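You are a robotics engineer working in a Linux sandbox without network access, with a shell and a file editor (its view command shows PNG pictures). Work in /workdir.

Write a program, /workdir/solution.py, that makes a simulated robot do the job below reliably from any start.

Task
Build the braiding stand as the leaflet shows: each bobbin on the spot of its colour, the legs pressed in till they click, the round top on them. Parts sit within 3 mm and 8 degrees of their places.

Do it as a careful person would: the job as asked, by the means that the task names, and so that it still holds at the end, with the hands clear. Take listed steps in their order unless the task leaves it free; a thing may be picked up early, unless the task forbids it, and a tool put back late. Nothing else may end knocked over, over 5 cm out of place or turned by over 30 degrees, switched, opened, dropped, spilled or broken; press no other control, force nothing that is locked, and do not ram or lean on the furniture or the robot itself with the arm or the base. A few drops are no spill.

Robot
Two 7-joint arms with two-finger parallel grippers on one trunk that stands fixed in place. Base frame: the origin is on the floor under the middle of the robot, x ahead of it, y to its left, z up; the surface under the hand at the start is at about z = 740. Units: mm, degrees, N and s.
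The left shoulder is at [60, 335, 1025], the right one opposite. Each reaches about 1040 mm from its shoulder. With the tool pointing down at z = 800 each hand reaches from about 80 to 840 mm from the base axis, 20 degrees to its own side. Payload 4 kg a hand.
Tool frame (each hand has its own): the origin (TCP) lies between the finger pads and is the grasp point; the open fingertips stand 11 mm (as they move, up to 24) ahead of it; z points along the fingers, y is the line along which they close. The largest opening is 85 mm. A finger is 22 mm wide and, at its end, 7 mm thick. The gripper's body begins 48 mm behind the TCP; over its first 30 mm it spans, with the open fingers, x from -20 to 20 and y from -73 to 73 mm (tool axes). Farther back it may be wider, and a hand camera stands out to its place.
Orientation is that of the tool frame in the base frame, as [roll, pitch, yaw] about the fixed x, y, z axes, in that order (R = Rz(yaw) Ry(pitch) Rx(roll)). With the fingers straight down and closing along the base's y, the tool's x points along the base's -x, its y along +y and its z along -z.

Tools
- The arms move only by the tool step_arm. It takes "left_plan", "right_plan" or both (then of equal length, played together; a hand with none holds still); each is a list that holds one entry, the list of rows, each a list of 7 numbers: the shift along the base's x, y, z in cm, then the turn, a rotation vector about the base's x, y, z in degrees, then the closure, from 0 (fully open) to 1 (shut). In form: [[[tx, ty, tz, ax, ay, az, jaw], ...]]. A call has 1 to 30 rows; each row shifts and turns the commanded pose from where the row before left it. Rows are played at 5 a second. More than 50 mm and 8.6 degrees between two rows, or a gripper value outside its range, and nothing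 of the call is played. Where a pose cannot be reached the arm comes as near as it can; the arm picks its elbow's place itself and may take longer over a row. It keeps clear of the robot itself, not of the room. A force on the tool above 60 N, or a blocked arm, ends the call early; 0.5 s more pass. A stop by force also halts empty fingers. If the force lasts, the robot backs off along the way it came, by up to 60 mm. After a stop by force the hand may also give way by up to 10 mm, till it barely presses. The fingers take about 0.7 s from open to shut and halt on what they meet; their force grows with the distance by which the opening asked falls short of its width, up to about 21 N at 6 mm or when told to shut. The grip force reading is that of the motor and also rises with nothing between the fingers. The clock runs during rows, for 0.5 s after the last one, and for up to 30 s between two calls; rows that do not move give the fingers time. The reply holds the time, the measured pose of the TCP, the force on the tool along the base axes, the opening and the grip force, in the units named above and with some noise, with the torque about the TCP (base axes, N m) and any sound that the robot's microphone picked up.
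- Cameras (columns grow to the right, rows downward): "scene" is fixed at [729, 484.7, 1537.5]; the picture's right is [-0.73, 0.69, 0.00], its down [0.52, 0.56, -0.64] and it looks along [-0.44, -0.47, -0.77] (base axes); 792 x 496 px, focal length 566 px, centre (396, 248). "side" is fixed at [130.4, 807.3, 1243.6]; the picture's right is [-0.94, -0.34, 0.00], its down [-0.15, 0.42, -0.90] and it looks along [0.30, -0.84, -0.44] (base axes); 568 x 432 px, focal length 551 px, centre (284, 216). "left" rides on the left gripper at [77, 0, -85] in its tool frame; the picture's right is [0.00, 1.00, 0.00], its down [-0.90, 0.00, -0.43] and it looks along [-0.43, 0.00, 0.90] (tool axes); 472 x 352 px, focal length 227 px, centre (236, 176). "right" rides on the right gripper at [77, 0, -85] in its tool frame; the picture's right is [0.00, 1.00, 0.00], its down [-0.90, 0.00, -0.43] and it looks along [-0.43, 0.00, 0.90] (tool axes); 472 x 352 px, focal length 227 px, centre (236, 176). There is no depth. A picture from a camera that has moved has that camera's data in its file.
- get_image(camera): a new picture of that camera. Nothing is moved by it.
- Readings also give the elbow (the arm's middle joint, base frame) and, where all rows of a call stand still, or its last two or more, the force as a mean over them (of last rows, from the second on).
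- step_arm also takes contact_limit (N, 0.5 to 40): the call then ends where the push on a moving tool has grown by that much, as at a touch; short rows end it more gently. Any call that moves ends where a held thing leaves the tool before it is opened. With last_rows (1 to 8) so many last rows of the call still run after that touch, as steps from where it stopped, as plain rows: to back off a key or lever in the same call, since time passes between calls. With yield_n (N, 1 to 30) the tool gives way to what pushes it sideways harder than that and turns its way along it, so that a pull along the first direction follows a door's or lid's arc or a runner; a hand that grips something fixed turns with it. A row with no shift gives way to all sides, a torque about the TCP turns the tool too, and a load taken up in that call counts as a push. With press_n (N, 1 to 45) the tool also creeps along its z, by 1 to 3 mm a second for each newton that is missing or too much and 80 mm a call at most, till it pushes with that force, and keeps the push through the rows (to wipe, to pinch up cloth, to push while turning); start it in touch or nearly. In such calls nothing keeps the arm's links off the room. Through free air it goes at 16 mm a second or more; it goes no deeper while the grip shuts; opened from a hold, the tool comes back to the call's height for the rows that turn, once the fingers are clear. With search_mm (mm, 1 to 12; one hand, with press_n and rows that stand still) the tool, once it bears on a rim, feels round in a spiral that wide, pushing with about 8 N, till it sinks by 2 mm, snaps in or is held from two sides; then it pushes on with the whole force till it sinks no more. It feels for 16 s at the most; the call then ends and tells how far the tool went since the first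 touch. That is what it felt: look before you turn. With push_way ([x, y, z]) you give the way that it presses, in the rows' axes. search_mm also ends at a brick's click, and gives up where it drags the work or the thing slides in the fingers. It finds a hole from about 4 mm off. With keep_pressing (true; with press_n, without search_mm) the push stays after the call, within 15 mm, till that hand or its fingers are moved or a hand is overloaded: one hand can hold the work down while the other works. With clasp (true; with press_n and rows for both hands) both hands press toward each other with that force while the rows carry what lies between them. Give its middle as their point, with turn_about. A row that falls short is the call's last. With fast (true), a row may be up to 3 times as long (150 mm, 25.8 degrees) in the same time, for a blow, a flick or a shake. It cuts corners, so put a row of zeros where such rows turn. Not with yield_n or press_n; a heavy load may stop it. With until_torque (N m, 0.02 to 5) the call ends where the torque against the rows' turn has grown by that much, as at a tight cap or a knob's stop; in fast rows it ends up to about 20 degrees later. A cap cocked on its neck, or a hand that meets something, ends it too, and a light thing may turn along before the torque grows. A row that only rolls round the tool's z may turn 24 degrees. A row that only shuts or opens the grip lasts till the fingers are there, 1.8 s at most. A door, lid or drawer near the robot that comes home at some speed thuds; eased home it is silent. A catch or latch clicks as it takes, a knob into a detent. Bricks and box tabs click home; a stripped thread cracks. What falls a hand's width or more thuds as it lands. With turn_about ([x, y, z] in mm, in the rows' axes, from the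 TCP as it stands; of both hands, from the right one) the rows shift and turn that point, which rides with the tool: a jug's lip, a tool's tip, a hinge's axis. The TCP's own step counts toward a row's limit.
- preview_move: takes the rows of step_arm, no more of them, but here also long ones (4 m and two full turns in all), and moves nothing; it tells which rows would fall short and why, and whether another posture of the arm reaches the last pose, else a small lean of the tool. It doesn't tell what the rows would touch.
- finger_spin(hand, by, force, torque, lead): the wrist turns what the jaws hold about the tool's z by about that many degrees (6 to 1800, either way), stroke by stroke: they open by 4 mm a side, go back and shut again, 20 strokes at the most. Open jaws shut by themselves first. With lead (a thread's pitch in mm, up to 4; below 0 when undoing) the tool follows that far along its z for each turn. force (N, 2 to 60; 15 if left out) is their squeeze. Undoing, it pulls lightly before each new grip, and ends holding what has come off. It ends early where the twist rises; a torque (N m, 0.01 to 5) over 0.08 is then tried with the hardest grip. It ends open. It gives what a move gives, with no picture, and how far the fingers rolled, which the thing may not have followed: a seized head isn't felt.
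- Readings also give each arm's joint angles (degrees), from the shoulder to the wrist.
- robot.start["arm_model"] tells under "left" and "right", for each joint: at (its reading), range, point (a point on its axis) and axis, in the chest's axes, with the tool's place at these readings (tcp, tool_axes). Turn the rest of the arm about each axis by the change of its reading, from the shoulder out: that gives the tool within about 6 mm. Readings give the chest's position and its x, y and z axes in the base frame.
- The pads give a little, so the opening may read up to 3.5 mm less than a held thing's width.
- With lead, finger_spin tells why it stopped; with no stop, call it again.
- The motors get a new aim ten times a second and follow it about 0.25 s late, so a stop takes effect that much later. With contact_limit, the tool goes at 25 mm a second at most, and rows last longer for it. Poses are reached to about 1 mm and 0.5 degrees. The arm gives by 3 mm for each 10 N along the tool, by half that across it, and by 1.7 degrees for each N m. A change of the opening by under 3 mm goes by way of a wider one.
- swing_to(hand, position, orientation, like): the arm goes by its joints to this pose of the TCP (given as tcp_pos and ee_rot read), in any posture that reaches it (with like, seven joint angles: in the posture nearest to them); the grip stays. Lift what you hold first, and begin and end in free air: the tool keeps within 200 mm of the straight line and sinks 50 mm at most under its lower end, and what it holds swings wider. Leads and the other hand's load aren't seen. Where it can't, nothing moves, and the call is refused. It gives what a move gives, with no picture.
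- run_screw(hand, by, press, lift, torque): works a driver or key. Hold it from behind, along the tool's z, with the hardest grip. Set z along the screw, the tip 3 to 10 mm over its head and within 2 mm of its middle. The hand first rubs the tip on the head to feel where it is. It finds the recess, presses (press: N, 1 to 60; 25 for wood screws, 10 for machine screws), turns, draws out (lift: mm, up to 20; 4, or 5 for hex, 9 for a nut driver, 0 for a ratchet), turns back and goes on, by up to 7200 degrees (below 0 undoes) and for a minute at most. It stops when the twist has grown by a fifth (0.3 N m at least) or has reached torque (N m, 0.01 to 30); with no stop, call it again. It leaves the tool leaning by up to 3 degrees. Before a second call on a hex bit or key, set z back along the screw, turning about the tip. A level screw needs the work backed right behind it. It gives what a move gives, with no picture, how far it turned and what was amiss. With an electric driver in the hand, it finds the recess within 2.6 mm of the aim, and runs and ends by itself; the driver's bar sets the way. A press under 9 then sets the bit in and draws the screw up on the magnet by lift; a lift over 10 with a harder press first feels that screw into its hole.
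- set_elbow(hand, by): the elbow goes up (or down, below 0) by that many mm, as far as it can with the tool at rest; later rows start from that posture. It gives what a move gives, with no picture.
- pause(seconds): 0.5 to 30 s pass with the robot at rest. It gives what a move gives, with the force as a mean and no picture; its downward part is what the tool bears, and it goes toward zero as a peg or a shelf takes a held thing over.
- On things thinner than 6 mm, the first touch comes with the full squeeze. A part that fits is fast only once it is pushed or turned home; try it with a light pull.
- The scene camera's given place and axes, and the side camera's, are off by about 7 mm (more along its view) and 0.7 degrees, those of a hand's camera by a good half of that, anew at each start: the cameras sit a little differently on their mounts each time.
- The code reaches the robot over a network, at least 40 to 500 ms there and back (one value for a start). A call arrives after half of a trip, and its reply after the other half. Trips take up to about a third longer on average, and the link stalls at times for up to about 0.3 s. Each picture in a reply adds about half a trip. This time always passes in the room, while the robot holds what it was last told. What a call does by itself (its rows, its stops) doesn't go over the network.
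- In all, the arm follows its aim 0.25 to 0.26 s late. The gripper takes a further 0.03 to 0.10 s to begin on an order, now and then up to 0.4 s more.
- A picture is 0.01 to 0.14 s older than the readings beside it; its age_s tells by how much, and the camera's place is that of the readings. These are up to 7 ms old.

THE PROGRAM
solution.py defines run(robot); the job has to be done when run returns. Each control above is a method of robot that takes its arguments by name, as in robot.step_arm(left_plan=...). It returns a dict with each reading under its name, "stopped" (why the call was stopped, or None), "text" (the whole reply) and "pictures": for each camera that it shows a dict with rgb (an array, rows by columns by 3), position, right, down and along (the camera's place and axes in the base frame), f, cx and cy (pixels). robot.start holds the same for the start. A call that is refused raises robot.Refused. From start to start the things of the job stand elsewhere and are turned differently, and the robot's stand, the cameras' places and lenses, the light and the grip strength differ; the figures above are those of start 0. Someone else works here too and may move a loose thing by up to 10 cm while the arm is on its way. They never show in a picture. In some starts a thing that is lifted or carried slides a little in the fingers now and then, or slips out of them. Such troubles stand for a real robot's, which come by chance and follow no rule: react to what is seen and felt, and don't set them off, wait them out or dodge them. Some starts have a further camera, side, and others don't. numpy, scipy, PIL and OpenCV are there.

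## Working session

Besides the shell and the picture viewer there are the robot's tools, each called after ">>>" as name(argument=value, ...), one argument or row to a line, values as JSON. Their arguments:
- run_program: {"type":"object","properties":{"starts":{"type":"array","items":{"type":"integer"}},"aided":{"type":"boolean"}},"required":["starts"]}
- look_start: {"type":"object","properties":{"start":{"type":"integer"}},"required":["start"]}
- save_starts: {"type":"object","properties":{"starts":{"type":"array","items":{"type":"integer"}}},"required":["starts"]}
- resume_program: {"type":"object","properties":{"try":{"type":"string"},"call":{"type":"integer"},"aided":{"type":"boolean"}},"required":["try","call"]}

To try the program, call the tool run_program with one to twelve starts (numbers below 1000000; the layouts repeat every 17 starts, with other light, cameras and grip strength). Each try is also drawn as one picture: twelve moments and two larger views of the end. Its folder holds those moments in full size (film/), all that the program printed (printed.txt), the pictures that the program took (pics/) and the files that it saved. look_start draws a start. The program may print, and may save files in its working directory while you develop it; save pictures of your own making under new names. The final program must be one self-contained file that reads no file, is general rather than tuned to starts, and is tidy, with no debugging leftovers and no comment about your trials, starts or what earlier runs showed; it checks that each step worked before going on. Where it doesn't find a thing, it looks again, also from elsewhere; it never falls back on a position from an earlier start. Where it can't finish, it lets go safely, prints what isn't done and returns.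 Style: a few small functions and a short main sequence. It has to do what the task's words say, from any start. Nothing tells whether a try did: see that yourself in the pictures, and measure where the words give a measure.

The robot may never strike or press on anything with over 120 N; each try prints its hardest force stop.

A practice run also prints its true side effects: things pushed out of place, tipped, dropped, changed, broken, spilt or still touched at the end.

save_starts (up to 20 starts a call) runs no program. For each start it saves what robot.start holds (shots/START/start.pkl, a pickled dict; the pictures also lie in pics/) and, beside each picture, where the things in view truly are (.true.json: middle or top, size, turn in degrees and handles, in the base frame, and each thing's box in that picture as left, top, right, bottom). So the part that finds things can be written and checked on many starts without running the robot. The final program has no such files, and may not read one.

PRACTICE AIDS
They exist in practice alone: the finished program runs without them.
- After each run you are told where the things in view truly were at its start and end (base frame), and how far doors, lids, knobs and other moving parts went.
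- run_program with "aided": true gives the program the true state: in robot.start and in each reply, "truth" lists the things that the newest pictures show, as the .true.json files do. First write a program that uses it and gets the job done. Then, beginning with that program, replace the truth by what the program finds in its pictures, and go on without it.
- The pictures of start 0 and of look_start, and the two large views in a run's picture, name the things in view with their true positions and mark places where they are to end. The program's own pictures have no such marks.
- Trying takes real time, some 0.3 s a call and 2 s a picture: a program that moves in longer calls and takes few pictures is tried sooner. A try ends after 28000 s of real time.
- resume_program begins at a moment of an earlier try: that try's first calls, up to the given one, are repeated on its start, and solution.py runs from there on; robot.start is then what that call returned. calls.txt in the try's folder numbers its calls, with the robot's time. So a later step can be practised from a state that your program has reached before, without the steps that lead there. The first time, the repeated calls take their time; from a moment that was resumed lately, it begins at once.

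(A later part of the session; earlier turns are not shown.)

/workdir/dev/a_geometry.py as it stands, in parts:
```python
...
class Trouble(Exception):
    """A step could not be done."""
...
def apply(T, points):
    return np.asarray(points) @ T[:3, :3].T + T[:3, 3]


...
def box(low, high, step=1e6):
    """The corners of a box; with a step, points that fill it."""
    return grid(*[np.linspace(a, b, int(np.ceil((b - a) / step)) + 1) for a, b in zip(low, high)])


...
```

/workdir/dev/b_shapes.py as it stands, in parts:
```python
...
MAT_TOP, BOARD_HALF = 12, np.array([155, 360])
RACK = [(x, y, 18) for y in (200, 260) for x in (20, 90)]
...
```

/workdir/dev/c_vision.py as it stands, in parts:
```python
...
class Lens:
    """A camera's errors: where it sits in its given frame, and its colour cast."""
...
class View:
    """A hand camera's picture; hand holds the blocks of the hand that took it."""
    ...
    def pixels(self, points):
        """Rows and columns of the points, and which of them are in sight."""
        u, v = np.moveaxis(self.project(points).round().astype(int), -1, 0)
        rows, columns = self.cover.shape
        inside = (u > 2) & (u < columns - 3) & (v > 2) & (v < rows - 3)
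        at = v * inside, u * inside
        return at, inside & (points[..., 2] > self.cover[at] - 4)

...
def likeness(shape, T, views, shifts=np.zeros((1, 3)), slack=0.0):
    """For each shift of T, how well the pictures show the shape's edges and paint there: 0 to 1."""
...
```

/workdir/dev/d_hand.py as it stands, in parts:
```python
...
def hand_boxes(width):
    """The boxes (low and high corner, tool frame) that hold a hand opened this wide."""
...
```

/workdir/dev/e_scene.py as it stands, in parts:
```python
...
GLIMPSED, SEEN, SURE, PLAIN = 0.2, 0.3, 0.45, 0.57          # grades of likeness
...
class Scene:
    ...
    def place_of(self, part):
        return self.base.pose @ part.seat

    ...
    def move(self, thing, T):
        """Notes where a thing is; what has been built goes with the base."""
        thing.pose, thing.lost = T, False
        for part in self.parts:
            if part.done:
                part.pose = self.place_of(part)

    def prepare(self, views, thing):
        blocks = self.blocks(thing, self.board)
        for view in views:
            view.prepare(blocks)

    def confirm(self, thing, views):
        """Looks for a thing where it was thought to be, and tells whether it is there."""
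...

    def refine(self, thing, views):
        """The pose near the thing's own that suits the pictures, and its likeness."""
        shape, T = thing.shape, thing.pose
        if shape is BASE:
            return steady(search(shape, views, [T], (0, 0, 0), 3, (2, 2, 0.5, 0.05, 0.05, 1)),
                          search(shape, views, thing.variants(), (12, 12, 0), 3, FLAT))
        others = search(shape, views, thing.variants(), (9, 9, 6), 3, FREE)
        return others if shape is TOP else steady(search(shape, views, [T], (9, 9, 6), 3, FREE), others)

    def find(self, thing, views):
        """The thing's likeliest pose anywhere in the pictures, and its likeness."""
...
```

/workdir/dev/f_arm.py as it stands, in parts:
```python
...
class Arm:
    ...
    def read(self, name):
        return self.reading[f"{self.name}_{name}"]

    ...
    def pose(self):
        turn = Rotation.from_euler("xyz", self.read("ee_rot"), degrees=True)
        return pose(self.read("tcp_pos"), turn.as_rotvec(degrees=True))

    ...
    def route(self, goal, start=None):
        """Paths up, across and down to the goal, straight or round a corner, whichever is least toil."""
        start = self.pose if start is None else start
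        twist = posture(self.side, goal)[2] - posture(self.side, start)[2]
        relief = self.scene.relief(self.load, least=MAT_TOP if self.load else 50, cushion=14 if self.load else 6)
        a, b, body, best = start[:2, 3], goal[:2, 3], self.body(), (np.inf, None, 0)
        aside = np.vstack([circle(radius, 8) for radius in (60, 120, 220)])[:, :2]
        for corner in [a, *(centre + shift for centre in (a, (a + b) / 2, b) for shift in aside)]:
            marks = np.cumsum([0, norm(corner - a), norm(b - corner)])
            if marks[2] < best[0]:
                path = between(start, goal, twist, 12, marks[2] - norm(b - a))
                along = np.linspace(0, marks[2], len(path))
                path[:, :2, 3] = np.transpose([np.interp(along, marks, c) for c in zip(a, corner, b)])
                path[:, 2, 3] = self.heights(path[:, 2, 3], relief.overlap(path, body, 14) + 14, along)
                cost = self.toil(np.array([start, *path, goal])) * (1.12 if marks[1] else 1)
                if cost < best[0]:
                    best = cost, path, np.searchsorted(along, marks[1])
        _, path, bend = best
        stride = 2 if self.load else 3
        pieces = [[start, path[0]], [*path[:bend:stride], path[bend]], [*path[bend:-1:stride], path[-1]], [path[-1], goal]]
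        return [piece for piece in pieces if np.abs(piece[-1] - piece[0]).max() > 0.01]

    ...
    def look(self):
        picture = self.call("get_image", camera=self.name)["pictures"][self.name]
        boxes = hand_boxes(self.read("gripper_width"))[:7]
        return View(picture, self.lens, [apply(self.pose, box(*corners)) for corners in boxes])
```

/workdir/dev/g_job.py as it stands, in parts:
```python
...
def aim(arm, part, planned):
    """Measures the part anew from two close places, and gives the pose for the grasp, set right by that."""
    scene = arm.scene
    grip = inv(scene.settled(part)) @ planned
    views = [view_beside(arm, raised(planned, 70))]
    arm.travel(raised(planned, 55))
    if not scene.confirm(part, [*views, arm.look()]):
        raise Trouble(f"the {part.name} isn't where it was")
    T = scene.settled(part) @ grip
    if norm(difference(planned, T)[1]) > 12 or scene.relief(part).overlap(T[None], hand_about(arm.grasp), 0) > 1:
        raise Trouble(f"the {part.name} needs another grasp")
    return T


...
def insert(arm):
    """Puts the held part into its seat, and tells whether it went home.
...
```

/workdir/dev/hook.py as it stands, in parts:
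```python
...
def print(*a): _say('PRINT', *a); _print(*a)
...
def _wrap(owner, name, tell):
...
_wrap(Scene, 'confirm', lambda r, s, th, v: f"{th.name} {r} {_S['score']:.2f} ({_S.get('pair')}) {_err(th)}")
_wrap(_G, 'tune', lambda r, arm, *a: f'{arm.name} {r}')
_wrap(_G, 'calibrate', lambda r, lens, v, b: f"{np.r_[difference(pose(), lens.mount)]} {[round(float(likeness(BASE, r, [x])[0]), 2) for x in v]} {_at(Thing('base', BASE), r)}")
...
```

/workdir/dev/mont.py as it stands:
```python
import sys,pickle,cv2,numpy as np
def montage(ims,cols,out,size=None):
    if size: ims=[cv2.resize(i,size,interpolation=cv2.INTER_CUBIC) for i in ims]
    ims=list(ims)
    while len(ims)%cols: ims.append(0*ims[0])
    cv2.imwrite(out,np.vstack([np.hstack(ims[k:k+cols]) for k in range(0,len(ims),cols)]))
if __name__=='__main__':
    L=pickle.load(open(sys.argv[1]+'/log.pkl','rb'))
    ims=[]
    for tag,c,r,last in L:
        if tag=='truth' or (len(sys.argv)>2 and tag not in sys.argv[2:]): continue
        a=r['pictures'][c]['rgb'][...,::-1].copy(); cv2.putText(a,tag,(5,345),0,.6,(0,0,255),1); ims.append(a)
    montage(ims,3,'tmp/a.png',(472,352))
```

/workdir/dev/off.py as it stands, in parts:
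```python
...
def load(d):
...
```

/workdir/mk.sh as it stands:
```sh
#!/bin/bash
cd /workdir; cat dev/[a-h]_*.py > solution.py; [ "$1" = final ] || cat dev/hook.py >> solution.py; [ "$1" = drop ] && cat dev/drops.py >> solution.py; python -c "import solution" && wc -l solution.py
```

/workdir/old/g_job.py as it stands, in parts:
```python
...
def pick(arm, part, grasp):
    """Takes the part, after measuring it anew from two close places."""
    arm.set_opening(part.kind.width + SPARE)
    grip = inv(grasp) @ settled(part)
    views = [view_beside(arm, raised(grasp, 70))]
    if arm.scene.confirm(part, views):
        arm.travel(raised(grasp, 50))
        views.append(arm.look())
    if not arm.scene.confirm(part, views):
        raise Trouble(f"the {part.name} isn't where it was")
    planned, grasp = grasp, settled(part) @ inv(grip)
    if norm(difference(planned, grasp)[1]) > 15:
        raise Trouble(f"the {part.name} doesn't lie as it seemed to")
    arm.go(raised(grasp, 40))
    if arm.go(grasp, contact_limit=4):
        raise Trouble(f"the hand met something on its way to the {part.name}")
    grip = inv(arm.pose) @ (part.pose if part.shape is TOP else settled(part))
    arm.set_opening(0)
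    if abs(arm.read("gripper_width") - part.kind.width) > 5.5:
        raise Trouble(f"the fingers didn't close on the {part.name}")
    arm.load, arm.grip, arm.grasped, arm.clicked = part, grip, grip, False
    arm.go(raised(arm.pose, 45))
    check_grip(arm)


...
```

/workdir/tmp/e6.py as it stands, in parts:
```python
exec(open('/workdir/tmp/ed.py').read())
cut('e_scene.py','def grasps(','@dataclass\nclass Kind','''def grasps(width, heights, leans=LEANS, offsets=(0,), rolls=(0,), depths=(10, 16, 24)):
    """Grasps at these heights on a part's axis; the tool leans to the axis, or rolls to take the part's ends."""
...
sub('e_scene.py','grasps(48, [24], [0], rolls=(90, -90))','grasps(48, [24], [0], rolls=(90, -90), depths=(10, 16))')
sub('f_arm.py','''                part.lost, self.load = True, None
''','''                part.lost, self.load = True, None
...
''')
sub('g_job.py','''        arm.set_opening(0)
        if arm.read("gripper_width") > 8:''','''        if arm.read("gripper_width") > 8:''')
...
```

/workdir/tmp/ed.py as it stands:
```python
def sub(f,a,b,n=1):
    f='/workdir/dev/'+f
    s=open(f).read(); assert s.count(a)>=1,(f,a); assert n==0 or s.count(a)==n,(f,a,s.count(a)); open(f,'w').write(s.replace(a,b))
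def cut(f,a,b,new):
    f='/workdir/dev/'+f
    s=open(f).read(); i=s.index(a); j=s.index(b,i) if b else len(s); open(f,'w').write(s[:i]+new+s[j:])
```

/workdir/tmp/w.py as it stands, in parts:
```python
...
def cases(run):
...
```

```bash
cd /workdir; python - <<'E'
import sys; sys.path.insert(0,'tmp')
from ed import *
sub('e_scene.py','''    def refine(self, thing, views):
''','''    def review(self, views, part):
        """Notes whether the part's loose neighbours have been moved, as far as the pictures show them."""
        for thing in [self.base, self.top, self.weight, *self.bobbins]:
            if thing is not part and not thing.done:
                self.prepare(views, thing)
                in_sight = max(view.pixels(apply(thing.pose, thing.shape.hull))[1].mean() for view in views)
                if in_sight > 0.4 and likeness(thing.shape, thing.pose, views, slack=2)[0] < GLIMPSED:
                    T, score = self.find(thing, views)
                    thing.lost = True
                    if score > SURE:
                        self.move(thing, T)

    def refine(self, thing, views):
''')
sub('g_job.py','''    if not scene.confirm(part, [*views, arm.look()]):
        raise Trouble(f"the {part.name} isn't where it was")
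''','''    views.append(arm.look())
    if not scene.confirm(part, views):
        raise Trouble(f"the {part.name} isn't where it was")
    scene.review(views, part)
''')
sub('f_arm.py','''        relief = self.scene.relief(self.load, least=MAT_TOP if self.load else 50, cushion=14 if self.load else 6)
''','''        low = self.load and not any(thing.lost for thing in self.scene.things)
        relief = self.scene.relief(self.load, least=MAT_TOP if low else 50, cushion=14 if self.load else 6)
''')
sub('hook.py',"_wrap(_G, 'tune',","_wrap(Scene, 'review', lambda r, s, v, p: ' '.join(t.name for t in s.things if t.lost))\n_wrap(_G, 'tune',")
E
./mk.sh; grep -n "PRINT\|=====\|out of reach\|search\|REFUSED\|thud" runs/021_start121/trace.txt | cut -c1-220 | sed -n 1,60p
```

```text
1400 solution.py
35:[185 505s p52] choose_grasp ===== counterweight NONE (5s)
37:[188 505s p52] choose_grasp ===== counterweight left w28/42 in part [11.3  0.  35.3] [-7.1  0.  -7.1] at [339.9 -20.1 764.3] z [ 7.1  0.  -7.1] posture [363.7  44.3  10. ] (4s)
41:[207 549s p55] PRINT Trying again: the counterweight had to be moved first.
42:[212 556s p55] choose_grasp ===== counterweight right w28/42 in part [-0.  0. 34.] [  0.   0. -10.] at [414.9 135.4 785.7] z [  0.  -0. -10.] posture [593.5  54.1 -97. ] 
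52:[240 594s p62] choose_grasp ===== red bobbin left w36/50 in part [-0.  0. 26.] [  0.   0. -10.] at [ 390.3 -186.4  777.7] z [ -0.  -0. -10.] posture [620.4  57.6 -87.6] (4s)
56:[255 615s p65] PRINT Trying again: the red bobbin slipped out of the fingers.
58:[275 653s p69] choose_grasp ===== red bobbin left w36/50 in part [-0.  0. 26.] [  0.   0. -10.] at [ 412.8 -156.2  777.7] z [ -0.  -0. -10.] posture [608.   55.6 -69.3] (5s)
68:[304 691s p76] choose_grasp ===== green bobbin right w36/50 in part [-0.  0. 26.] [  0.   0. -10.] at [ 453.2 -289.   777.7] z [  0.  -0. -10.] posture [400.8  28.  -98.3] (3s)
78:[332 728s p83] choose_grasp ===== yellow bobbin left w36/50 in part [-0.  0. 26.] [  0.   0. -10.] at [523.8 300.3 777.7] z [ -0.  -0. -10.] posture [469.3  36.4 -64.3] 
90:[362 763s p91] choose_grasp ===== blue bobbin left w36/50 in part [-0.  0. 26.] [  0.   0. -10.] at [408.7 309.  777.7] z [ -0.  -0. -10.] posture [355.3  22.5 -34.3] (4s)
100:[390 800s p98] choose_grasp ===== leg 2 left w18/32 in part [ -0.   0. 170.] [  0.   0. -10.] at [559.1 157.6 926.2] z [ -0.  -0. -10.] posture [570.2  65.2 -64.6] 
110:[417 833s p103] choose_grasp ===== leg 1 left w18/32 in part [  2.6   0.  169.7] [-2.6  0.  -9.7] at [626.2 155.4 926.8] z [ 1.8  1.8 -9.7] posture [596.6  63.1 -76.5] 
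118:[441 863s p107] choose_grasp ===== leg 3 left w18/32 in part [ -0.   0. 170.] [  0.   0. -10.] at [560.2 219.9 923.6] z [ -0.   0. -10.] posture [554.   63.1 -13. ] 
130:[470 896s p113] choose_grasp ===== leg 4 left w18/32 in part [ -0.   0. 170.] [  0.   0. -10.] at [629.  219.4 926.7] z [ -0.   0. -10.] posture [618.1  71.4 -11.5] 
132:[487 918s p115] PRINT Trying again: the leg 4 slipped out of the fingers.
135:[505 947s p119] choose_grasp ===== leg 4 NONE 
136:[505 947s p119] choose_grasp ===== leg 4 NONE 
137:[509 971s p119] choose_grasp ===== leg 4 left w18/32 in part [-16.   0.  50.] [10.  0. -0.] at [603.6  66.5 796.2] z [ -0.  -0. -10.] posture [ 611.7   57.9 -107.8] 
140:[527 999s p121] PRINT Trying again: the leg 4 had to be moved first.
141:[531 1004s p121] choose_grasp ===== leg 4 right w18/32 in part [ 17.   0. 177.] [-7.1  0.  -7.1] at [437.9 274.  777.7] z [ 7.1  0.1 -7.1] posture [626.2  53.2 -67.6] 
153:[560 1046s p127] choose_grasp ===== round top right w55/69 in part [ -0.  -47.5  12. ] [  0.   0. -10.] at [ 605.8 -240.5  777.8] z [ -0.   0. -10.] posture [557.4  48.    9.8] 
170:[605 1114s p139] PRINT The braiding stand is built.
```

>>> resume_program(
  try="021_start113",
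  call=0,
  aided=true,
)

```text
refused: call: 1 to 411 in that try
```

```bash
cd /workdir; sed -n 1,36p runs/021_start121/trace.txt | cut -c1-230; sed -n 108,136p runs/021_start121/trace.txt | cut -c1-250
```

```text
[25 38s p8] calibrate [ 3.1  5.3 -5.8 -0.1 -0.3  0.1] [0.91, 0.9, 0.92, 0.86] at [559.2 -43.4 773.4] tilt 0.2/0 err [-0.8  1.6  0.4] 
[25 38s p8] tune right True 
[51 75s p16] calibrate [-2.9  1.2  3.6  0.   0.1 -0.2] [0.88, 0.85, 0.9, 0.86] at [560.5 -44.7 772.2] tilt 0.1/0 err [ 0.5  0.3 -0.8] 
[51 75s p16] tune left True 
[51 75s p16] find board 0.56 at [537.4 -44.  755. ] tilt 0.2/0 err [-2.6  1.  -1. ] 
[51 75s p16] find leaflet 0.78 at [ 771.  -161.6  875.7] tilt 0.0/0 err [-89.  -19.6   2.7] 
[51 75s p16] find round top 0.75 at [ 605.8 -288.   774.8] tilt 0.2/0 err [0.8 2.  1.8] (4s)
[51 75s p16] find leg 1 0.64 at [628.1 157.3 859.2] tilt 0.2/0 err [-1.9  2.3 -0.8] (5s)
[51 75s p16] find leg 2 0.60 at [558.7 157.6 858.2] tilt 0.3/0 err [-1.3  2.6 -1.8] (5s)
[51 75s p16] find leg 3 0.57 at [559.6 219.6 855.6] tilt 0.6/0 err [-0.4  4.6 -4.4] (102s)
[51 75s p16] find leg 4 0.60 at [628.6 218.6 858.7] tilt 0.9/0 err [-1.4  3.6 -1.3] (111s)
[51 75s p16] find red bobbin 0.57 at [ 390.3 -186.3  773.5] tilt 2.6/0 err [0.3 0.7 2.5] (9s)
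[51 75s p16] find green bobbin 0.59 at [ 453.1 -288.8  772.6] tilt 5.0/0 err [1.1 0.2 1.6] (7s)
[51 75s p16] find yellow bobbin 0.52 at [523.8 300.2 769.8] tilt 2.7/0 err [-2.2  2.2 -1.2] (26s)
[51 75s p16] find blue bobbin 0.43 at [404.9 308.9 770.8] tilt 6.9/0 err [-3.1 -0.1 -0.2] (26s)
[63 123s p20] find blue bobbin 0.43 at [406.4 308.5 772.1] tilt 4.2/0 err [-1.6 -0.5  1.1] (29s)
[77 170s p24] find blue bobbin 0.42 at [406.3 308.7 772. ] tilt 4.8/0 err [-1.7 -0.3  1. ] (39s)
[91 222s p28] find blue bobbin 0.45 at [407.  308.5 772.6] tilt 1.3/0 err [-1.  -0.5  1.6] (41s)
[94 260s p28] SWING left [[-65.2, 30.5, -63.3, 69.8, 26.9, 94.8, 87.7], [-32.3, 19.4, -2.5, 71.1, 0.7, 89.7, 109.8]] time_s: 259.6 left_tcp_pos: [450.6, 559.3, 1109.4] left_ee_r
[106 273s p32] find blue bobbin 0.46 at [408.7 308.9 771. ] tilt 2.2/0 err [ 0.7 -0.1 -0. ] (53s)
[106 273s p32] find counterweight 0.39 at [352.2 -22.  755.5] tilt 90.9/90 err [1.2 0.  1.5] (19s)
[120 327s p36] find counterweight 0.43 at [351.4 -20.3 753. ] tilt 91.4/90 err [ 0.4  1.7 -1. ] (21s)
[134 367s p40] find counterweight 0.43 at [351.4 -20.2 753. ] tilt 91.7/90 err [ 0.4  1.8 -1. ] (27s)
[148 418s p44] find counterweight 0.46 at [351.2 -20.1 753.4] tilt 91.2/90 err [ 0.2  1.9 -0.6] (31s)
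[162 472s p48] calibrate [-2.7  0.5  3.9 -0.   0.   0.1] [0.88, 0.84, 0.89, 0.87, 0.92, 0.87, 0.92, 0.87] at [560.5 -45.  772.6] tilt 0.1/0 err [ 0.5  0.  -0.4] 
[162 472s p48] tune left True 
[176 498s p52] calibrate [ 3.7  7.1 -4.6  0.2 -0.4  0.1] [0.91, 0.9, 0.89, 0.87, 0.92, 0.89, 0.93, 0.91] at [559.3 -43.6 773.4] tilt 0.0/0 err [-0.7  1.4  0.4] 
[176 498s p52] tune right True 
[180 505s p52]    > left hand would fall short: row 21, 22, 23, 24, 25, 26, 27, 28, 29, 30 (row 21: the arm would meet the robot's body; short by 4.0 mm and 4.0 degrees; another posture of t {} [None]
[181 505s p52]    > left hand would fall short: row 21, 22, 23, 24, 25, 26, 27, 28, 29, 30 (row 21: the arm would meet the robot's body; short by 14.0 mm and 14.0 degrees; another posture of {} [None]
[182 505s p52]    > left hand would fall short: row 21, 22, 23, 24, 25, 26, 27, 28, 29, 30 (row 21: the arm would meet the robot's body; short by 25.0 mm and 22.0 degrees; another posture of {} [None]
[183 505s p52]    > right hand would fall short: row 29, 30 (row 29: joint 3, 7 at its end (1 is at the shoulder); short by 22.0 mm and 2.0 degrees; another posture of the arm reaches the la {} [None]
[184 505s p52]    > right hand would fall short: row 26, 27, 28, 29, 30 (row 26: the arm would meet the robot's body; short by 4.0 mm and 2.0 degrees; another posture of the arm reaches the  {} [None]
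[185 505s p52]    > left hand would fall short: row 26, 27, 28, 29, 30 (row 26: the arm would meet the robot's body; short by 32.0 mm and 14.0 degrees; another posture of the arm reaches the {} [None]
[185 505s p52] choose_grasp ===== counterweight NONE (5s)
[186 505s p52]    > right hand would fall short: row 29, 30 (row 29: joint 3, 7 at its end (1 is at the shoulder); short by 22.0 mm and 2.0 degrees; another posture of the arm reaches the la {} [None]
[413 830s p103]    > heard: snap | stopped in row 1 (left hand): touch {'contact_limit': 9} [[0.3, -1.0, -0.9]]
[413 830s p103] insert True short 0.5 
[417 833s p103] choose_grasp ===== leg 1 left w18/32 in part [  2.6   0.  169.7] [-2.6  0.  -9.7] at [626.2 155.4 926.8] z [ 1.8  1.8 -9.7] posture [596.6  63.1 -76.5] 
[425 843s p105] confirm leg 1 True 0.72 (0.72/0.72) at [631.2 155.7 860.2] tilt 0.2/0 err [1.2 0.7 0.2] 
[434 856s p106] check_grip 0.74/0.74 0.74/0.73 w 18.1 grip [-15.6  -0.4  66.2] TRUE [-16.4  -0.   66.5] axis [14.7  0.3] at [600.8 -86.1 903.5] tilt 0.7/1 err [ 0.8 -0.1  0.5] off [-0.9  1.2 44.2] 
[434 856s p106] confirm base True 0.74 (0.74/0.74) at [560.1 -44.7 772.4] tilt 0.0/0 err [ 0.1  0.3 -0.6] 
[436 858s p107] check_grip 0.78/0.79 0.78/0.78 w 18.1 grip [-15.9  -0.4  66.7] TRUE [-16.6   0.3  66.3] axis [14.8  0.4] at [602.  -86.8 879.7] tilt 0.3/0 err [ 1.   0.2 -0.3] off [ 0.1  0.1 20.4] 
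[436 858s p107] confirm base True 0.73 (0.73/0.73) at [560.5 -45.  772.4] tilt 0.0/0 err [ 0.5  0.  -0.6] 
[437 860s p107]    > heard: snap | stopped in row 2 (left hand): touch {'contact_limit': 9} [[-0.1, 0.0, 0.2]]
[437 860s p107] insert True short 0.5 
[441 863s p107] choose_grasp ===== leg 3 left w18/32 in part [ -0.   0. 170.] [  0.   0. -10.] at [560.2 219.9 923.6] z [ -0.   0. -10.] posture [554.   63.1 -13. ] 
[450 874s p109] confirm leg 3 True 0.77 (0.77/0.78) at [561.  214.7 859.3] tilt 0.2/0 err [ 1.  -0.3 -0.7] 
[459 886s p110] check_grip 0.64/0.69 0.64/0.73 w 17.9 grip [-1.3  1.1 64.3] TRUE [-2.7  0.8 66.9] axis [0.5 0. ] at [518.   -2.9 906.6] tilt 0.2/0 err [ 1.  -0.9  2.6] off [-0.2  0.6 47.2] 
[459 886s p110] confirm base True 0.80 (0.80/0.81) at [560.6 -44.6 772.3] tilt 0.0/0 err [ 0.6  0.4 -0.7] 
[461 888s p111] check_grip 0.62/0.68 0.62/0.65 w 17.9 grip [-1.3  0.9 64. ] TRUE [-2.8  0.8 66.5] axis [0.4 0. ] at [518.2  -1.9 879.5] tilt 0.2/0 err [ 1.2 -0.9  2.5] off [-0.1  1.3 20.1] 
[461 888s p111] confirm base True 0.76 (0.76/0.78) at [560.6 -44.4 772.2] tilt 0.0/0 err [ 0.6  0.6 -0.8] 
[463 889s p112] check_grip 0.63/0.67 0.63/0.66 w 17.9 grip [-1.4  0.5 65.6] TRUE [-3.1 -0.2 65.6] axis [ 0.5 -0.2] at [519.2  -3.4 879. ] tilt 0.5/1 err [ 1.2 -1.4 -0. ] off [ 0.6 -1.5 19.7] 
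[463 889s p112] confirm base True 0.84 (0.84/0.84) at [560.8 -44.6 772.2] tilt 0.0/0 err [ 0.8  0.4 -0.8] 
[465 891s p113] check_grip 0.65/0.65 0.65/0.71 w 17.9 grip [-1.6  0.5 65.9] TRUE [-2.8  0.7 65.7] axis [ 0.6 -0.2] at [518.2  -2.5 879.8] tilt 0.1/0 err [ 1.2 -0.5 -0.2] off [-0.4  0.5 20.6] 
[465 891s p113] confirm base True 0.81 (0.81/0.80) at [560.5 -44.4 772.2] tilt 0.0/0 err [ 0.5  0.6 -0.8] 
[466 893s p113]    > heard: snap | stopped in row 1 (left hand): touch {'contact_limit': 9} [[0.1, -0.2, 0.1]]
[466 893s p113] insert True short 1.1 
[470 896s p113] choose_grasp ===== leg 4 left w18/32 in part [ -0.   0. 170.] [  0.   0. -10.] at [629.  219.4 926.7] z [ -0.   0. -10.] posture [618.1  71.4 -11.5] 
[479 907s p115] confirm leg 4 True 0.81 (0.81/0.81) at [630.9 214.8 858.8] tilt 0.3/0 err [ 0.9 -0.2 -1.2] 
[487 918s p115] PRINT Trying again: the leg 4 slipped out of the fingers.
[488 920s p115]    > stopped in row 1 (left hand): touch {'contact_limit': 4} [[0.7, -0.5, 1.2]]
[505 947s p119] find leg 4 0.46 at [595.9  15.1 781.7] tilt 89.9/90 err [-1.1  1.1  0.7] (17s)
[505 947s p119] choose_grasp ===== leg 4 NONE 
[505 947s p119] choose_grasp ===== leg 4 NONE 
```

>>> run_program(
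  starts=[113],
  aided=true,
)

```text
start 113: the program ran to its end; ended at 559 s after 396 calls; force stops 0; side effects: none; picture: runs/022_start113/film.png
truly, at the start (base frame, mm): round braiding top middle [505.0, -240.0, 773.0], turned -90.0 degrees; red silk bobbin middle [332.0, -192.0, 771.0], turned -17.0 degrees; blue silk bobbin middle [586.0, 177.0, 771.0], turned 19.0 degrees; yellow silk bobbin middle [369.0, 315.0, 771.0], turned 168.0 degrees; green silk bobbin middle [311.0, -66.0, 771.0], turned 37.0 degrees; brass counterweight middle [292.0, 147.0, 776.0], turned -143.0 degrees; stand leg middle [460.0, 265.0, 860.0], turned -90.0 degrees; stand leg middle [460.0, 205.0, 860.0], turned -90.0 degrees; stand leg middle [530.0, 265.0, 860.0], turned -90.0 degrees; stand leg middle [530.0, 205.0, 860.0], turned -90.0 degrees; braiding stand base middle [460.0, 5.0, 773.0], turned -90.0 degrees; braiding stand board middle [440.0, 5.0, 756.0], turned -90.0 degrees; braiding stand leaflet middle [742.0, 127.0, 873.0], turned -85.0 degrees
truly, at the end (base frame, mm): round braiding top middle [461.0, 6.0, 961.0], turned -90.0 degrees; red silk bobbin middle [391.0, 6.0, 791.0], turned -17.0 degrees; blue silk bobbin middle [461.0, -64.0, 791.0], turned -12.0 degrees; yellow silk bobbin middle [531.0, 5.0, 791.0], turned -162.0 degrees; green silk bobbin middle [461.0, 75.0, 791.0], turned 52.0 degrees; brass counterweight middle [460.0, 6.0, 788.0], turned 172.0 degrees; stand leg middle [419.0, 48.0, 860.0], turned -120.0 degrees; stand leg middle [419.0, -36.0, 860.0], turned -120.0 degrees; stand leg middle [503.0, 48.0, 860.0], turned -120.0 degrees; stand leg middle [503.0, -36.0, 860.0], turned -120.0 degrees
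The braiding stand is built.
```

```bash
cd /workdir; grep -n "review\|find green" runs/022_start113/trace.txt | cut -c1-200; for d in runs/01[4579]* runs/02*; do grep -m40 " find " $d/trace.txt | awk -v d=${d: -12} '$3=="p16]" {for(i=5;i<9;i++) if($i ~ /^0\.[0-9]+$/){ if($i<0.52) printf "%s %s %s; ", d, $5, $i}}'; done; echo
```

```text
13:[52 76s p16] find green bobbin 0.59 at [311.7 -66.  771.8] tilt 1.2/0 err [0.7 0.  0.8] (9s)
s/014_start1 blue 0.45; /014_start15 blue 0.46; /014_start15 counterweight 0.51; /014_start16 red 0.49; /014_start16 green 0.48; /014_start16 counterweight 0.50; s/014_start2 counterweight 0.51; s/014_start5 blue 0.51; /015_start18 blue 0.36; /015_start25 blue 0.51; /015_start31 blue 0.49; /015_start33 red 0.50; /015_start33 green 0.46; /017_start52 blue 0.47; /017_start53 blue 0.50; /017_start53 counterweight 0.44; /017_start56 blue 0.49; /017_start63 blue 0.43; /019_start73 blue 0.50; /019_start78 blue 0.49; /019_start81 blue 0.48; 020_start101 green 0.48; /020_start86 blue 0.46; /020_start87 counterweight 0.45; /020_start90 blue 0.44; 021_start104 counterweight 0.49; 021_start105 red 0.50; 021_start105 blue 0.48; 021_start110 blue 0.51; 021_start113 counterweight 0.49; 021_start121 blue 0.43; 
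```

```bash
cd /workdir; cat > tmp/r2.py <<'E'
exec(open('/workdir/dev/off.py').read())
L=pickle.load(open('/workdir/runs/022_start113/log.pkl','rb'))
s=[(i,t['centre']) for i,x in enumerate(L) for t in x[2].get('truth',[]) if 'green' in t['name']]
print([b for a,b in zip(s,s[1:]) if a[1]!=b[1]][:4])
d='/workdir/runs/021_start113'
C=pickle.load(open(d+'/cases.pkl','rb'));L=pickle.load(open(d+'/log.pkl','rb'))
c=[c for c in C if c['n']==126][0];views=[]
for i in (119,122):
    o=next(L[j][2] for j in range(i,0,-1) if L[j][0]=='step_arm');h=c['side']
    T=pose(o[h+'_tcp_pos'],Rotation.from_euler('xyz',o[h+'_ee_rot'],degrees=True).as_rotvec(degrees=True))
    views.append(View(L[i][2]['pictures'][h],Lens(c['mount'],c['cast']),[apply(T,box(*b)) for b in hand_boxes(o[h+'_gripper_width'])[:7]]))
S=Scene();S.move(S.base,c['base']);S.move(S.board,pose((440,5,740)));S.move(S.leaflet,pose((650,120,740)));S.move(S.top,pose((505,-240,764)))
for leg,hole in zip(S.legs,RACK): S.move(leg,S.board.pose@pose(hole))
for p,at in zip(S.bobbins,((332,-192),(311,-66),(369,315),(586,177))): S.move(p,pose((*at,752)))
S.weight.done=True;S.weight.lost=False;S.weight.pose=S.place_of(S.weight)
t=time.time();S.review(views,S.bobbins[0]);print(time.time()-t,[(p.name,p.lost,p.middle) for p in [S.base,S.top,*S.bobbins]])
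E
python tmp/r2.py
```

```text
[(151, [311.0, -68.0, 771.0]), (153, [310.0, -67.0, 787.0]), (155, [343.0, 77.0, 819.0]), (156, [460.0, 75.0, 843.0])]
1.4722645282745361 [('base', False, array([459.93,   6.55, 773.81])), ('round top', False, array([ 505., -240.,  773.])), ('red bobbin', False, array([ 332., -192.,  771.])), ('green bobbin', False, array([ 343.72, -133.45,  770.75])), ('yellow bobbin', False, array([369., 315., 771.])), ('blue bobbin', False, array([586., 177., 771.]))]
```

>>> run_program(
  starts=[119,120,123,125,128,129,131,132,133,135],
  aided=true,
)

```text
start 119: the program ran to its end; ended at 708 s after 411 calls; force stops 0; side effects: none; picture: runs/023_start119/film.png
truly, at the start (base frame, mm): round braiding top middle [455.0, -240.0, 773.0], turned -90.0 degrees; red silk bobbin middle [313.0, -333.0, 771.0], turned -21.0 degrees; blue silk bobbin middle [286.0, 162.0, 771.0], turned -75.0 degrees; yellow silk bobbin middle [297.0, 332.0, 771.0], turned -44.0 degrees; green silk bobbin middle [259.0, -205.0, 771.0], turned -33.0 degrees; brass counterweight middle [257.0, -52.0, 776.0], turned -9.0 degrees; stand leg middle [410.0, 265.0, 860.0], turned -90.0 degrees; stand leg middle [410.0, 205.0, 860.0], turned -90.0 degrees; stand leg middle [480.0, 265.0, 860.0], turned -90.0 degrees; stand leg middle [480.0, 205.0, 860.0], turned -90.0 degrees; braiding stand base middle [410.0, 5.0, 773.0], turned -90.0 degrees; braiding stand board middle [390.0, 5.0, 756.0], turned -90.0 degrees; braiding stand leaflet middle [677.0, 83.0, 873.0], turned -92.0 degrees
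truly, at the end (base frame, mm): round braiding top middle [411.0, 5.0, 961.0], turned -90.0 degrees; red silk bobbin middle [341.0, 5.0, 791.0], turned -66.0 degrees; blue silk bobbin middle [411.0, -66.0, 791.0], turned -104.0 degrees; yellow silk bobbin middle [481.0, 5.0, 791.0], turned -28.0 degrees; green silk bobbin middle [410.0, 75.0, 791.0], turned 12.0 degrees; brass counterweight middle [410.0, 4.0, 788.0], turned 35.0 degrees; stand leg middle [368.0, 47.0, 860.0], turned -120.0 degrees; stand leg middle [368.0, -37.0, 860.0], turned -105.0 degrees; stand leg middle [452.0, 47.0, 860.0], turned -117.0 degrees; stand leg middle [452.0, -37.0, 860.0], turned -105.0 degrees
Trying again: the round top slipped out of the fingers.
The braiding stand is built.

start 120: the program ran to its end; ended at 656 s after 401 calls; force stops 0; side effects: none; picture: runs/023_start120/film.png
truly, at the start (base frame, mm): round braiding top middle [555.0, -290.0, 773.0], turned -90.0 degrees; red silk bobbin middle [378.0, -454.0, 758.0], turned -177.0 degrees; blue silk bobbin middle [664.0, 221.0, 759.0], turned 169.0 degrees; yellow silk bobbin middle [371.0, 167.0, 771.0], turned -79.0 degrees; green silk bobbin middle [424.0, -291.0, 771.0], turned -127.0 degrees; brass counterweight middle [508.0, 95.0, 776.0], turned 18.0 degrees; stand leg middle [510.0, 215.0, 860.0], turned -90.0 degrees; stand leg middle [510.0, 155.0, 860.0], turned -90.0 degrees; stand leg middle [580.0, 215.0, 860.0], turned -90.0 degrees; stand leg middle [580.0, 155.0, 860.0], turned -90.0 degrees; braiding stand base middle [510.0, -45.0, 773.0], turned -90.0 degrees; braiding stand board middle [490.0, -45.0, 756.0], turned -90.0 degrees
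truly, at the end (base frame, mm): round braiding top middle [510.0, -44.0, 961.0], turned 0.0 degrees; red silk bobbin middle [439.0, -44.0, 791.0], turned -117.0 degrees; blue silk bobbin middle [510.0, -114.0, 791.0], turned 108.0 degrees; yellow silk bobbin middle [581.0, -45.0, 791.0], turned -109.0 degrees; green silk bobbin middle [511.0, 26.0, 791.0], turned -97.0 degrees; brass counterweight middle [509.0, -44.0, 788.0], turned 3.0 degrees; stand leg middle [468.0, -2.0, 860.0], turned -121.0 degrees; stand leg middle [468.0, -86.0, 860.0], turned -120.0 degrees; stand leg middle [552.0, -3.0, 860.0], turned -120.0 degrees; stand leg middle [552.0, -87.0, 860.0], turned -120.0 degrees
The braiding stand is built.

start 123: the program ran to its end; ended at 670 s after 417 calls; force stops 0; side effects: none; picture: runs/023_start123/film.png
truly, at the start (base frame, mm): round braiding top middle [455.0, -340.0, 773.0], turned -90.0 degrees; red silk bobbin middle [299.0, -342.0, 771.0], turned 66.0 degrees; blue silk bobbin middle [497.0, 225.0, 771.0], turned -150.0 degrees; yellow silk bobbin middle [280.0, -110.0, 771.0], turned 9.0 degrees; green silk bobbin middle [433.0, -229.0, 771.0], turned -71.0 degrees; brass counterweight middle [259.0, 32.0, 776.0], turned -35.0 degrees; stand leg middle [410.0, 165.0, 860.0], turned -90.0 degrees; stand leg middle [410.0, 105.0, 860.0], turned -90.0 degrees; stand leg middle [480.0, 165.0, 860.0], turned -90.0 degrees; stand leg middle [480.0, 105.0, 860.0], turned -90.0 degrees; braiding stand base middle [410.0, -95.0, 773.0], turned -90.0 degrees; braiding stand board middle [390.0, -95.0, 756.0], turned -90.0 degrees; braiding stand leaflet middle [683.0, -179.0, 873.0], turned -92.0 degrees
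truly, at the end (base frame, mm): round braiding top middle [409.0, -96.0, 961.0], turned -90.0 degrees; red silk bobbin middle [339.0, -96.0, 791.0], turned 139.0 degrees; blue silk bobbin middle [409.0, -165.0, 791.0], turned -166.0 degrees; yellow silk bobbin middle [479.0, -95.0, 791.0], turned -27.0 degrees; green silk bobbin middle [409.0, -25.0, 791.0], turned -57.0 degrees; brass counterweight middle [409.0, -95.0, 788.0], turned -5.0 degrees; stand leg middle [367.0, -53.0, 860.0], turned -121.0 degrees; stand leg middle [367.0, -137.0, 860.0], turned -119.0 degrees; stand leg middle [451.0, -53.0, 860.0], turned -120.0 degrees; stand leg middle [451.0, -137.0, 860.0], turned -115.0 degrees
Trying again: the red bobbin isn't where it was.
The braiding stand is built.

start 125: the program ran to its end; ended at 580 s after 388 calls; force stops 0; side effects: none; picture: runs/023_start125/film.png
truly, at the start (base frame, mm): round braiding top middle [555.0, -190.0, 773.0], turned -90.0 degrees; red silk bobbin middle [443.0, -238.0, 771.0], turned -19.0 degrees; blue silk bobbin middle [493.0, 402.0, 771.0], turned 22.0 degrees; yellow silk bobbin middle [427.0, 312.0, 771.0], turned -13.0 degrees; green silk bobbin middle [435.0, -323.0, 759.0], turned -9.0 degrees; brass counterweight middle [387.0, -171.0, 776.0], turned -38.0 degrees; stand leg middle [510.0, 315.0, 860.0], turned -90.0 degrees; stand leg middle [510.0, 255.0, 860.0], turned -90.0 degrees; stand leg middle [580.0, 315.0, 860.0], turned -90.0 degrees; stand leg middle [580.0, 255.0, 860.0], turned -90.0 degrees; braiding stand base middle [510.0, 55.0, 773.0], turned -90.0 degrees; braiding stand board middle [490.0, 55.0, 756.0], turned -90.0 degrees
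truly, at the end (base frame, mm): round braiding top middle [510.0, 56.0, 961.0], turned 0.0 degrees; red silk bobbin middle [440.0, 55.0, 791.0], turned 12.0 degrees; blue silk bobbin middle [511.0, -14.0, 791.0], turned -38.0 degrees; yellow silk bobbin middle [581.0, 55.0, 791.0], turned -59.0 degrees; green silk bobbin middle [511.0, 125.0, 791.0], turned 36.0 degrees; brass counterweight middle [511.0, 55.0, 788.0], turned -23.0 degrees; stand leg middle [469.0, 97.0, 860.0], turned -120.0 degrees; stand leg middle [469.0, 13.0, 860.0], turned -120.0 degrees; stand leg middle [553.0, 97.0, 860.0], turned -119.0 degrees; stand leg middle [553.0, 13.0, 860.0], turned -120.0 degrees
The braiding stand is built.

start 128: the program ran to its end; ended at 551 s after 378 calls; force stops 0; side effects: none; picture: runs/023_start128/film.png
truly, at the start (base frame, mm): round braiding top middle [455.0, -240.0, 773.0], turned -90.0 degrees; red silk bobbin middle [331.0, -193.0, 771.0], turned 36.0 degrees; blue silk bobbin middle [359.0, 253.0, 771.0], turned 17.0 degrees; yellow silk bobbin middle [279.0, 412.0, 758.0], turned -3.0 degrees; green silk bobbin middle [241.0, -197.0, 771.0], turned 16.0 degrees; brass counterweight middle [488.0, -124.0, 776.0], turned -29.0 degrees; stand leg middle [410.0, 265.0, 860.0], turned -90.0 degrees; stand leg middle [410.0, 205.0, 860.0], turned -90.0 degrees; stand leg middle [480.0, 265.0, 860.0], turned -90.0 degrees; stand leg middle [480.0, 205.0, 860.0], turned -90.0 degrees; braiding stand base middle [410.0, 5.0, 773.0], turned -90.0 degrees; braiding stand board middle [390.0, 5.0, 756.0], turned -90.0 degrees; braiding stand leaflet middle [706.0, -3.0, 873.0], turned -88.0 degrees
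truly, at the end (base frame, mm): round braiding top middle [410.0, 5.0, 961.0], turned -90.0 degrees; red silk bobbin middle [341.0, 5.0, 791.0], turned 64.0 degrees; blue silk bobbin middle [410.0, -65.0, 791.0], turned -58.0 degrees; yellow silk bobbin middle [481.0, 5.0, 791.0], turned 117.0 degrees; green silk bobbin middle [411.0, 75.0, 791.0], turned 61.0 degrees; brass counterweight middle [410.0, 5.0, 788.0], turned -14.0 degrees; stand leg middle [368.0, 47.0, 860.0], turned -120.0 degrees; stand leg middle [368.0, -37.0, 860.0], turned -105.0 degrees; stand leg middle [452.0, 47.0, 860.0], turned -120.0 degrees; stand leg middle [452.0, -37.0, 860.0], turned -105.0 degrees
The braiding stand is built.

start 129: the program ran to its end; ended at 619 s after 376 calls; force stops 0; side effects: none; picture: runs/023_start129/film.png
truly, at the start (base frame, mm): round braiding top middle [555.0, -240.0, 773.0], turned -90.0 degrees; red silk bobbin middle [427.0, -289.0, 771.0], turned -105.0 degrees; blue silk bobbin middle [532.0, 340.0, 771.0], turned -167.0 degrees; yellow silk bobbin middle [635.0, 206.0, 771.0], turned 113.0 degrees; green silk bobbin middle [336.0, -304.0, 771.0], turned -91.0 degrees; brass counterweight middle [447.0, 137.0, 776.0], turned -162.0 degrees; stand leg middle [510.0, 265.0, 860.0], turned -90.0 degrees; stand leg middle [510.0, 205.0, 860.0], turned -90.0 degrees; stand leg middle [580.0, 265.0, 860.0], turned -90.0 degrees; stand leg middle [580.0, 205.0, 860.0], turned -90.0 degrees; braiding stand base middle [510.0, 5.0, 773.0], turned -90.0 degrees; braiding stand board middle [490.0, 5.0, 756.0], turned -90.0 degrees; braiding stand leaflet middle [797.0, -34.0, 873.0], turned -96.0 degrees
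truly, at the end (base frame, mm): round braiding top middle [511.0, 5.0, 961.0], turned 180.0 degrees; red silk bobbin middle [440.0, 5.0, 791.0], turned -44.0 degrees; blue silk bobbin middle [510.0, -64.0, 791.0], turned 117.0 degrees; yellow silk bobbin middle [580.0, 5.0, 791.0], turned 158.0 degrees; green silk bobbin middle [510.0, 75.0, 791.0], turned -46.0 degrees; brass counterweight middle [511.0, 6.0, 788.0], turned -162.0 degrees; stand leg middle [468.0, 47.0, 860.0], turned -120.0 degrees; stand leg middle [468.0, -37.0, 860.0], turned -120.0 degrees; stand leg middle [552.0, 47.0, 860.0], turned -120.0 degrees; stand leg middle [552.0, -37.0, 860.0], turned -120.0 degrees
The braiding stand is built.

start 131: the program ran to its end; ended at 629 s after 400 calls; force stops 0; side effects: none; picture: runs/023_start131/film.png
truly, at the start (base frame, mm): round braiding top middle [655.0, -240.0, 773.0], turned -90.0 degrees; red silk bobbin middle [440.0, -129.0, 771.0], turned 88.0 degrees; blue silk bobbin middle [462.0, 220.0, 771.0], turned -159.0 degrees; yellow silk bobbin middle [469.0, 134.0, 771.0], turned 90.0 degrees; green silk bobbin middle [459.0, -299.0, 771.0], turned 173.0 degrees; brass counterweight middle [545.0, -231.0, 776.0], turned 98.0 degrees; stand leg middle [610.0, 265.0, 860.0], turned -90.0 degrees; stand leg middle [610.0, 205.0, 860.0], turned -90.0 degrees; stand leg middle [680.0, 265.0, 860.0], turned -90.0 degrees; stand leg middle [680.0, 205.0, 860.0], turned -90.0 degrees; braiding stand board middle [590.0, 5.0, 756.0], turned -90.0 degrees; braiding stand base middle [610.0, 5.0, 773.0], turned -90.0 degrees
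truly, at the end (base frame, mm): round braiding top middle [610.0, 5.0, 961.0], turned 0.0 degrees; red silk bobbin middle [540.0, 6.0, 791.0], turned 118.0 degrees; blue silk bobbin middle [611.0, -65.0, 791.0], turned 169.0 degrees; yellow silk bobbin middle [680.0, 5.0, 791.0], turned 1.0 degrees; green silk bobbin middle [610.0, 76.0, 791.0], turned -157.0 degrees; brass counterweight middle [610.0, 6.0, 788.0], turned 90.0 degrees; stand leg middle [568.0, 47.0, 860.0], turned -120.0 degrees; stand leg middle [568.0, -37.0, 860.0], turned -105.0 degrees; stand leg middle [652.0, 48.0, 860.0], turned -120.0 degrees; stand leg middle [652.0, -36.0, 860.0], turned -45.0 degrees
Trying again: the counterweight isn't where it was.
The braiding stand is built.

start 132: the program ran to its end; ended at 594 s after 373 calls; force stops 0; side effects: none; picture: runs/023_start132/film.png
truly, at the start (base frame, mm): round braiding top middle [555.0, -240.0, 773.0], turned -90.0 degrees; red silk bobbin middle [350.0, -352.0, 771.0], turned 171.0 degrees; blue silk bobbin middle [367.0, 32.0, 771.0], turned 178.0 degrees; yellow silk bobbin middle [357.0, 329.0, 771.0], turned 87.0 degrees; green silk bobbin middle [342.0, -17.0, 771.0], turned 0.0 degrees; brass counterweight middle [545.0, -345.0, 776.0], turned -76.0 degrees; stand leg middle [510.0, 265.0, 860.0], turned -90.0 degrees; stand leg middle [510.0, 205.0, 860.0], turned -90.0 degrees; stand leg middle [580.0, 265.0, 860.0], turned -90.0 degrees; stand leg middle [580.0, 205.0, 860.0], turned -90.0 degrees; braiding stand board middle [490.0, 5.0, 756.0], turned -90.0 degrees; braiding stand base middle [510.0, 5.0, 773.0], turned -90.0 degrees; braiding stand leaflet middle [796.0,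 -61.0, 873.0], turned -88.0 degrees
truly, at the end (base frame, mm): round braiding top middle [510.0, 5.0, 961.0], turned -180.0 degrees; red silk bobbin middle [439.0, 5.0, 791.0], turned -100.0 degrees; blue silk bobbin middle [510.0, -65.0, 791.0], turned 149.0 degrees; yellow silk bobbin middle [580.0, 5.0, 791.0], turned 102.0 degrees; green silk bobbin middle [509.0, 76.0, 791.0], turned 45.0 degrees; brass counterweight middle [510.0, 6.0, 788.0], turned -32.0 degrees; stand leg middle [468.0, 47.0, 860.0], turned -120.0 degrees; stand leg middle [468.0, -37.0, 860.0], turned -120.0 degrees; stand leg middle [552.0, 47.0, 860.0], turned -105.0 degrees; stand leg middle [552.0, -37.0, 860.0], turned -105.0 degrees
The braiding stand is built.

start 133: the program ran to its end; ended at 641 s after 372 calls; force stops 0; side effects: none; picture: runs/023_start133/film.png
truly, at the start (base frame, mm): round braiding top middle [505.0, -190.0, 773.0], turned -90.0 degrees; red silk bobbin middle [326.0, -328.0, 759.0], turned 110.0 degrees; blue silk bobbin middle [580.0, 387.0, 771.0], turned -92.0 degrees; yellow silk bobbin middle [319.0, -37.0, 771.0], turned 134.0 degrees; green silk bobbin middle [429.0, -342.0, 758.0], turned -177.0 degrees; brass counterweight middle [288.0, -217.0, 776.0], turned 28.0 degrees; stand leg middle [460.0, 315.0, 860.0], turned -90.0 degrees; stand leg middle [460.0, 255.0, 860.0], turned -90.0 degrees; stand leg middle [530.0, 315.0, 860.0], turned -90.0 degrees; stand leg middle [530.0, 255.0, 860.0], turned -90.0 degrees; braiding stand base middle [460.0, 55.0, 773.0], turned -90.0 degrees; braiding stand board middle [440.0, 55.0, 756.0], turned -90.0 degrees; braiding stand leaflet middle [760.0, 1.0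, 873.0], turned -79.0 degrees
truly, at the end (base frame, mm): round braiding top middle [461.0, 54.0, 961.0], turned -90.0 degrees; red silk bobbin middle [390.0, 54.0, 791.0], turned 64.0 degrees; blue silk bobbin middle [460.0, -15.0, 791.0], turned -137.0 degrees; yellow silk bobbin middle [530.0, 55.0, 791.0], turned -166.0 degrees; green silk bobbin middle [460.0, 124.0, 791.0], turned -26.0 degrees; brass counterweight middle [460.0, 55.0, 788.0], turned 74.0 degrees; stand leg middle [418.0, 96.0, 860.0], turned -119.0 degrees; stand leg middle [418.0, 12.0, 860.0], turned -120.0 degrees; stand leg middle [502.0, 96.0, 860.0], turned -120.0 degrees; stand leg middle [502.0, 12.0, 860.0], turned -104.0 degrees
The braiding stand is built.

start 135: the program ran to its end; ended at 601 s after 390 calls; force stops 0; side effects: none; picture: runs/023_start135/film.png
truly, at the start (base frame, mm): round braiding top middle [455.0, -290.0, 773.0], turned -90.0 degrees; red silk bobbin middle [253.0, -316.0, 771.0], turned 16.0 degrees; blue silk bobbin middle [296.0, 279.0, 771.0], turned 113.0 degrees; yellow silk bobbin middle [464.0, 305.0, 771.0], turned -117.0 degrees; green silk bobbin middle [280.0, -437.0, 758.0], turned -4.0 degrees; brass counterweight middle [265.0, 89.0, 776.0], turned 40.0 degrees; stand leg middle [410.0, 215.0, 860.0], turned -90.0 degrees; stand leg middle [410.0, 155.0, 860.0], turned -90.0 degrees; stand leg middle [480.0, 215.0, 860.0], turned -90.0 degrees; stand leg middle [480.0, 155.0, 860.0], turned -90.0 degrees; braiding stand base middle [410.0, -45.0, 773.0], turned -90.0 degrees; braiding stand board middle [390.0, -45.0, 756.0], turned -90.0 degrees; braiding stand leaflet middle [695.0, -102.0,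 873.0], turned -83.0 degrees
truly, at the end (base frame, mm): round braiding top middle [410.0, -44.0, 961.0], turned -90.0 degrees; red silk bobbin middle [339.0, -45.0, 791.0], turned 45.0 degrees; blue silk bobbin middle [411.0, -115.0, 791.0], turned 68.0 degrees; yellow silk bobbin middle [481.0, -44.0, 791.0], turned -163.0 degrees; green silk bobbin middle [410.0, 26.0, 791.0], turned -120.0 degrees; brass counterweight middle [410.0, -45.0, 788.0], turned -4.0 degrees; stand leg middle [368.0, -3.0, 860.0], turned -120.0 degrees; stand leg middle [368.0, -87.0, 860.0], turned -120.0 degrees; stand leg middle [452.0, -2.0, 860.0], turned -120.0 degrees; stand leg middle [452.0, -86.0, 860.0], turned -120.0 degrees
The braiding stand is built.
```

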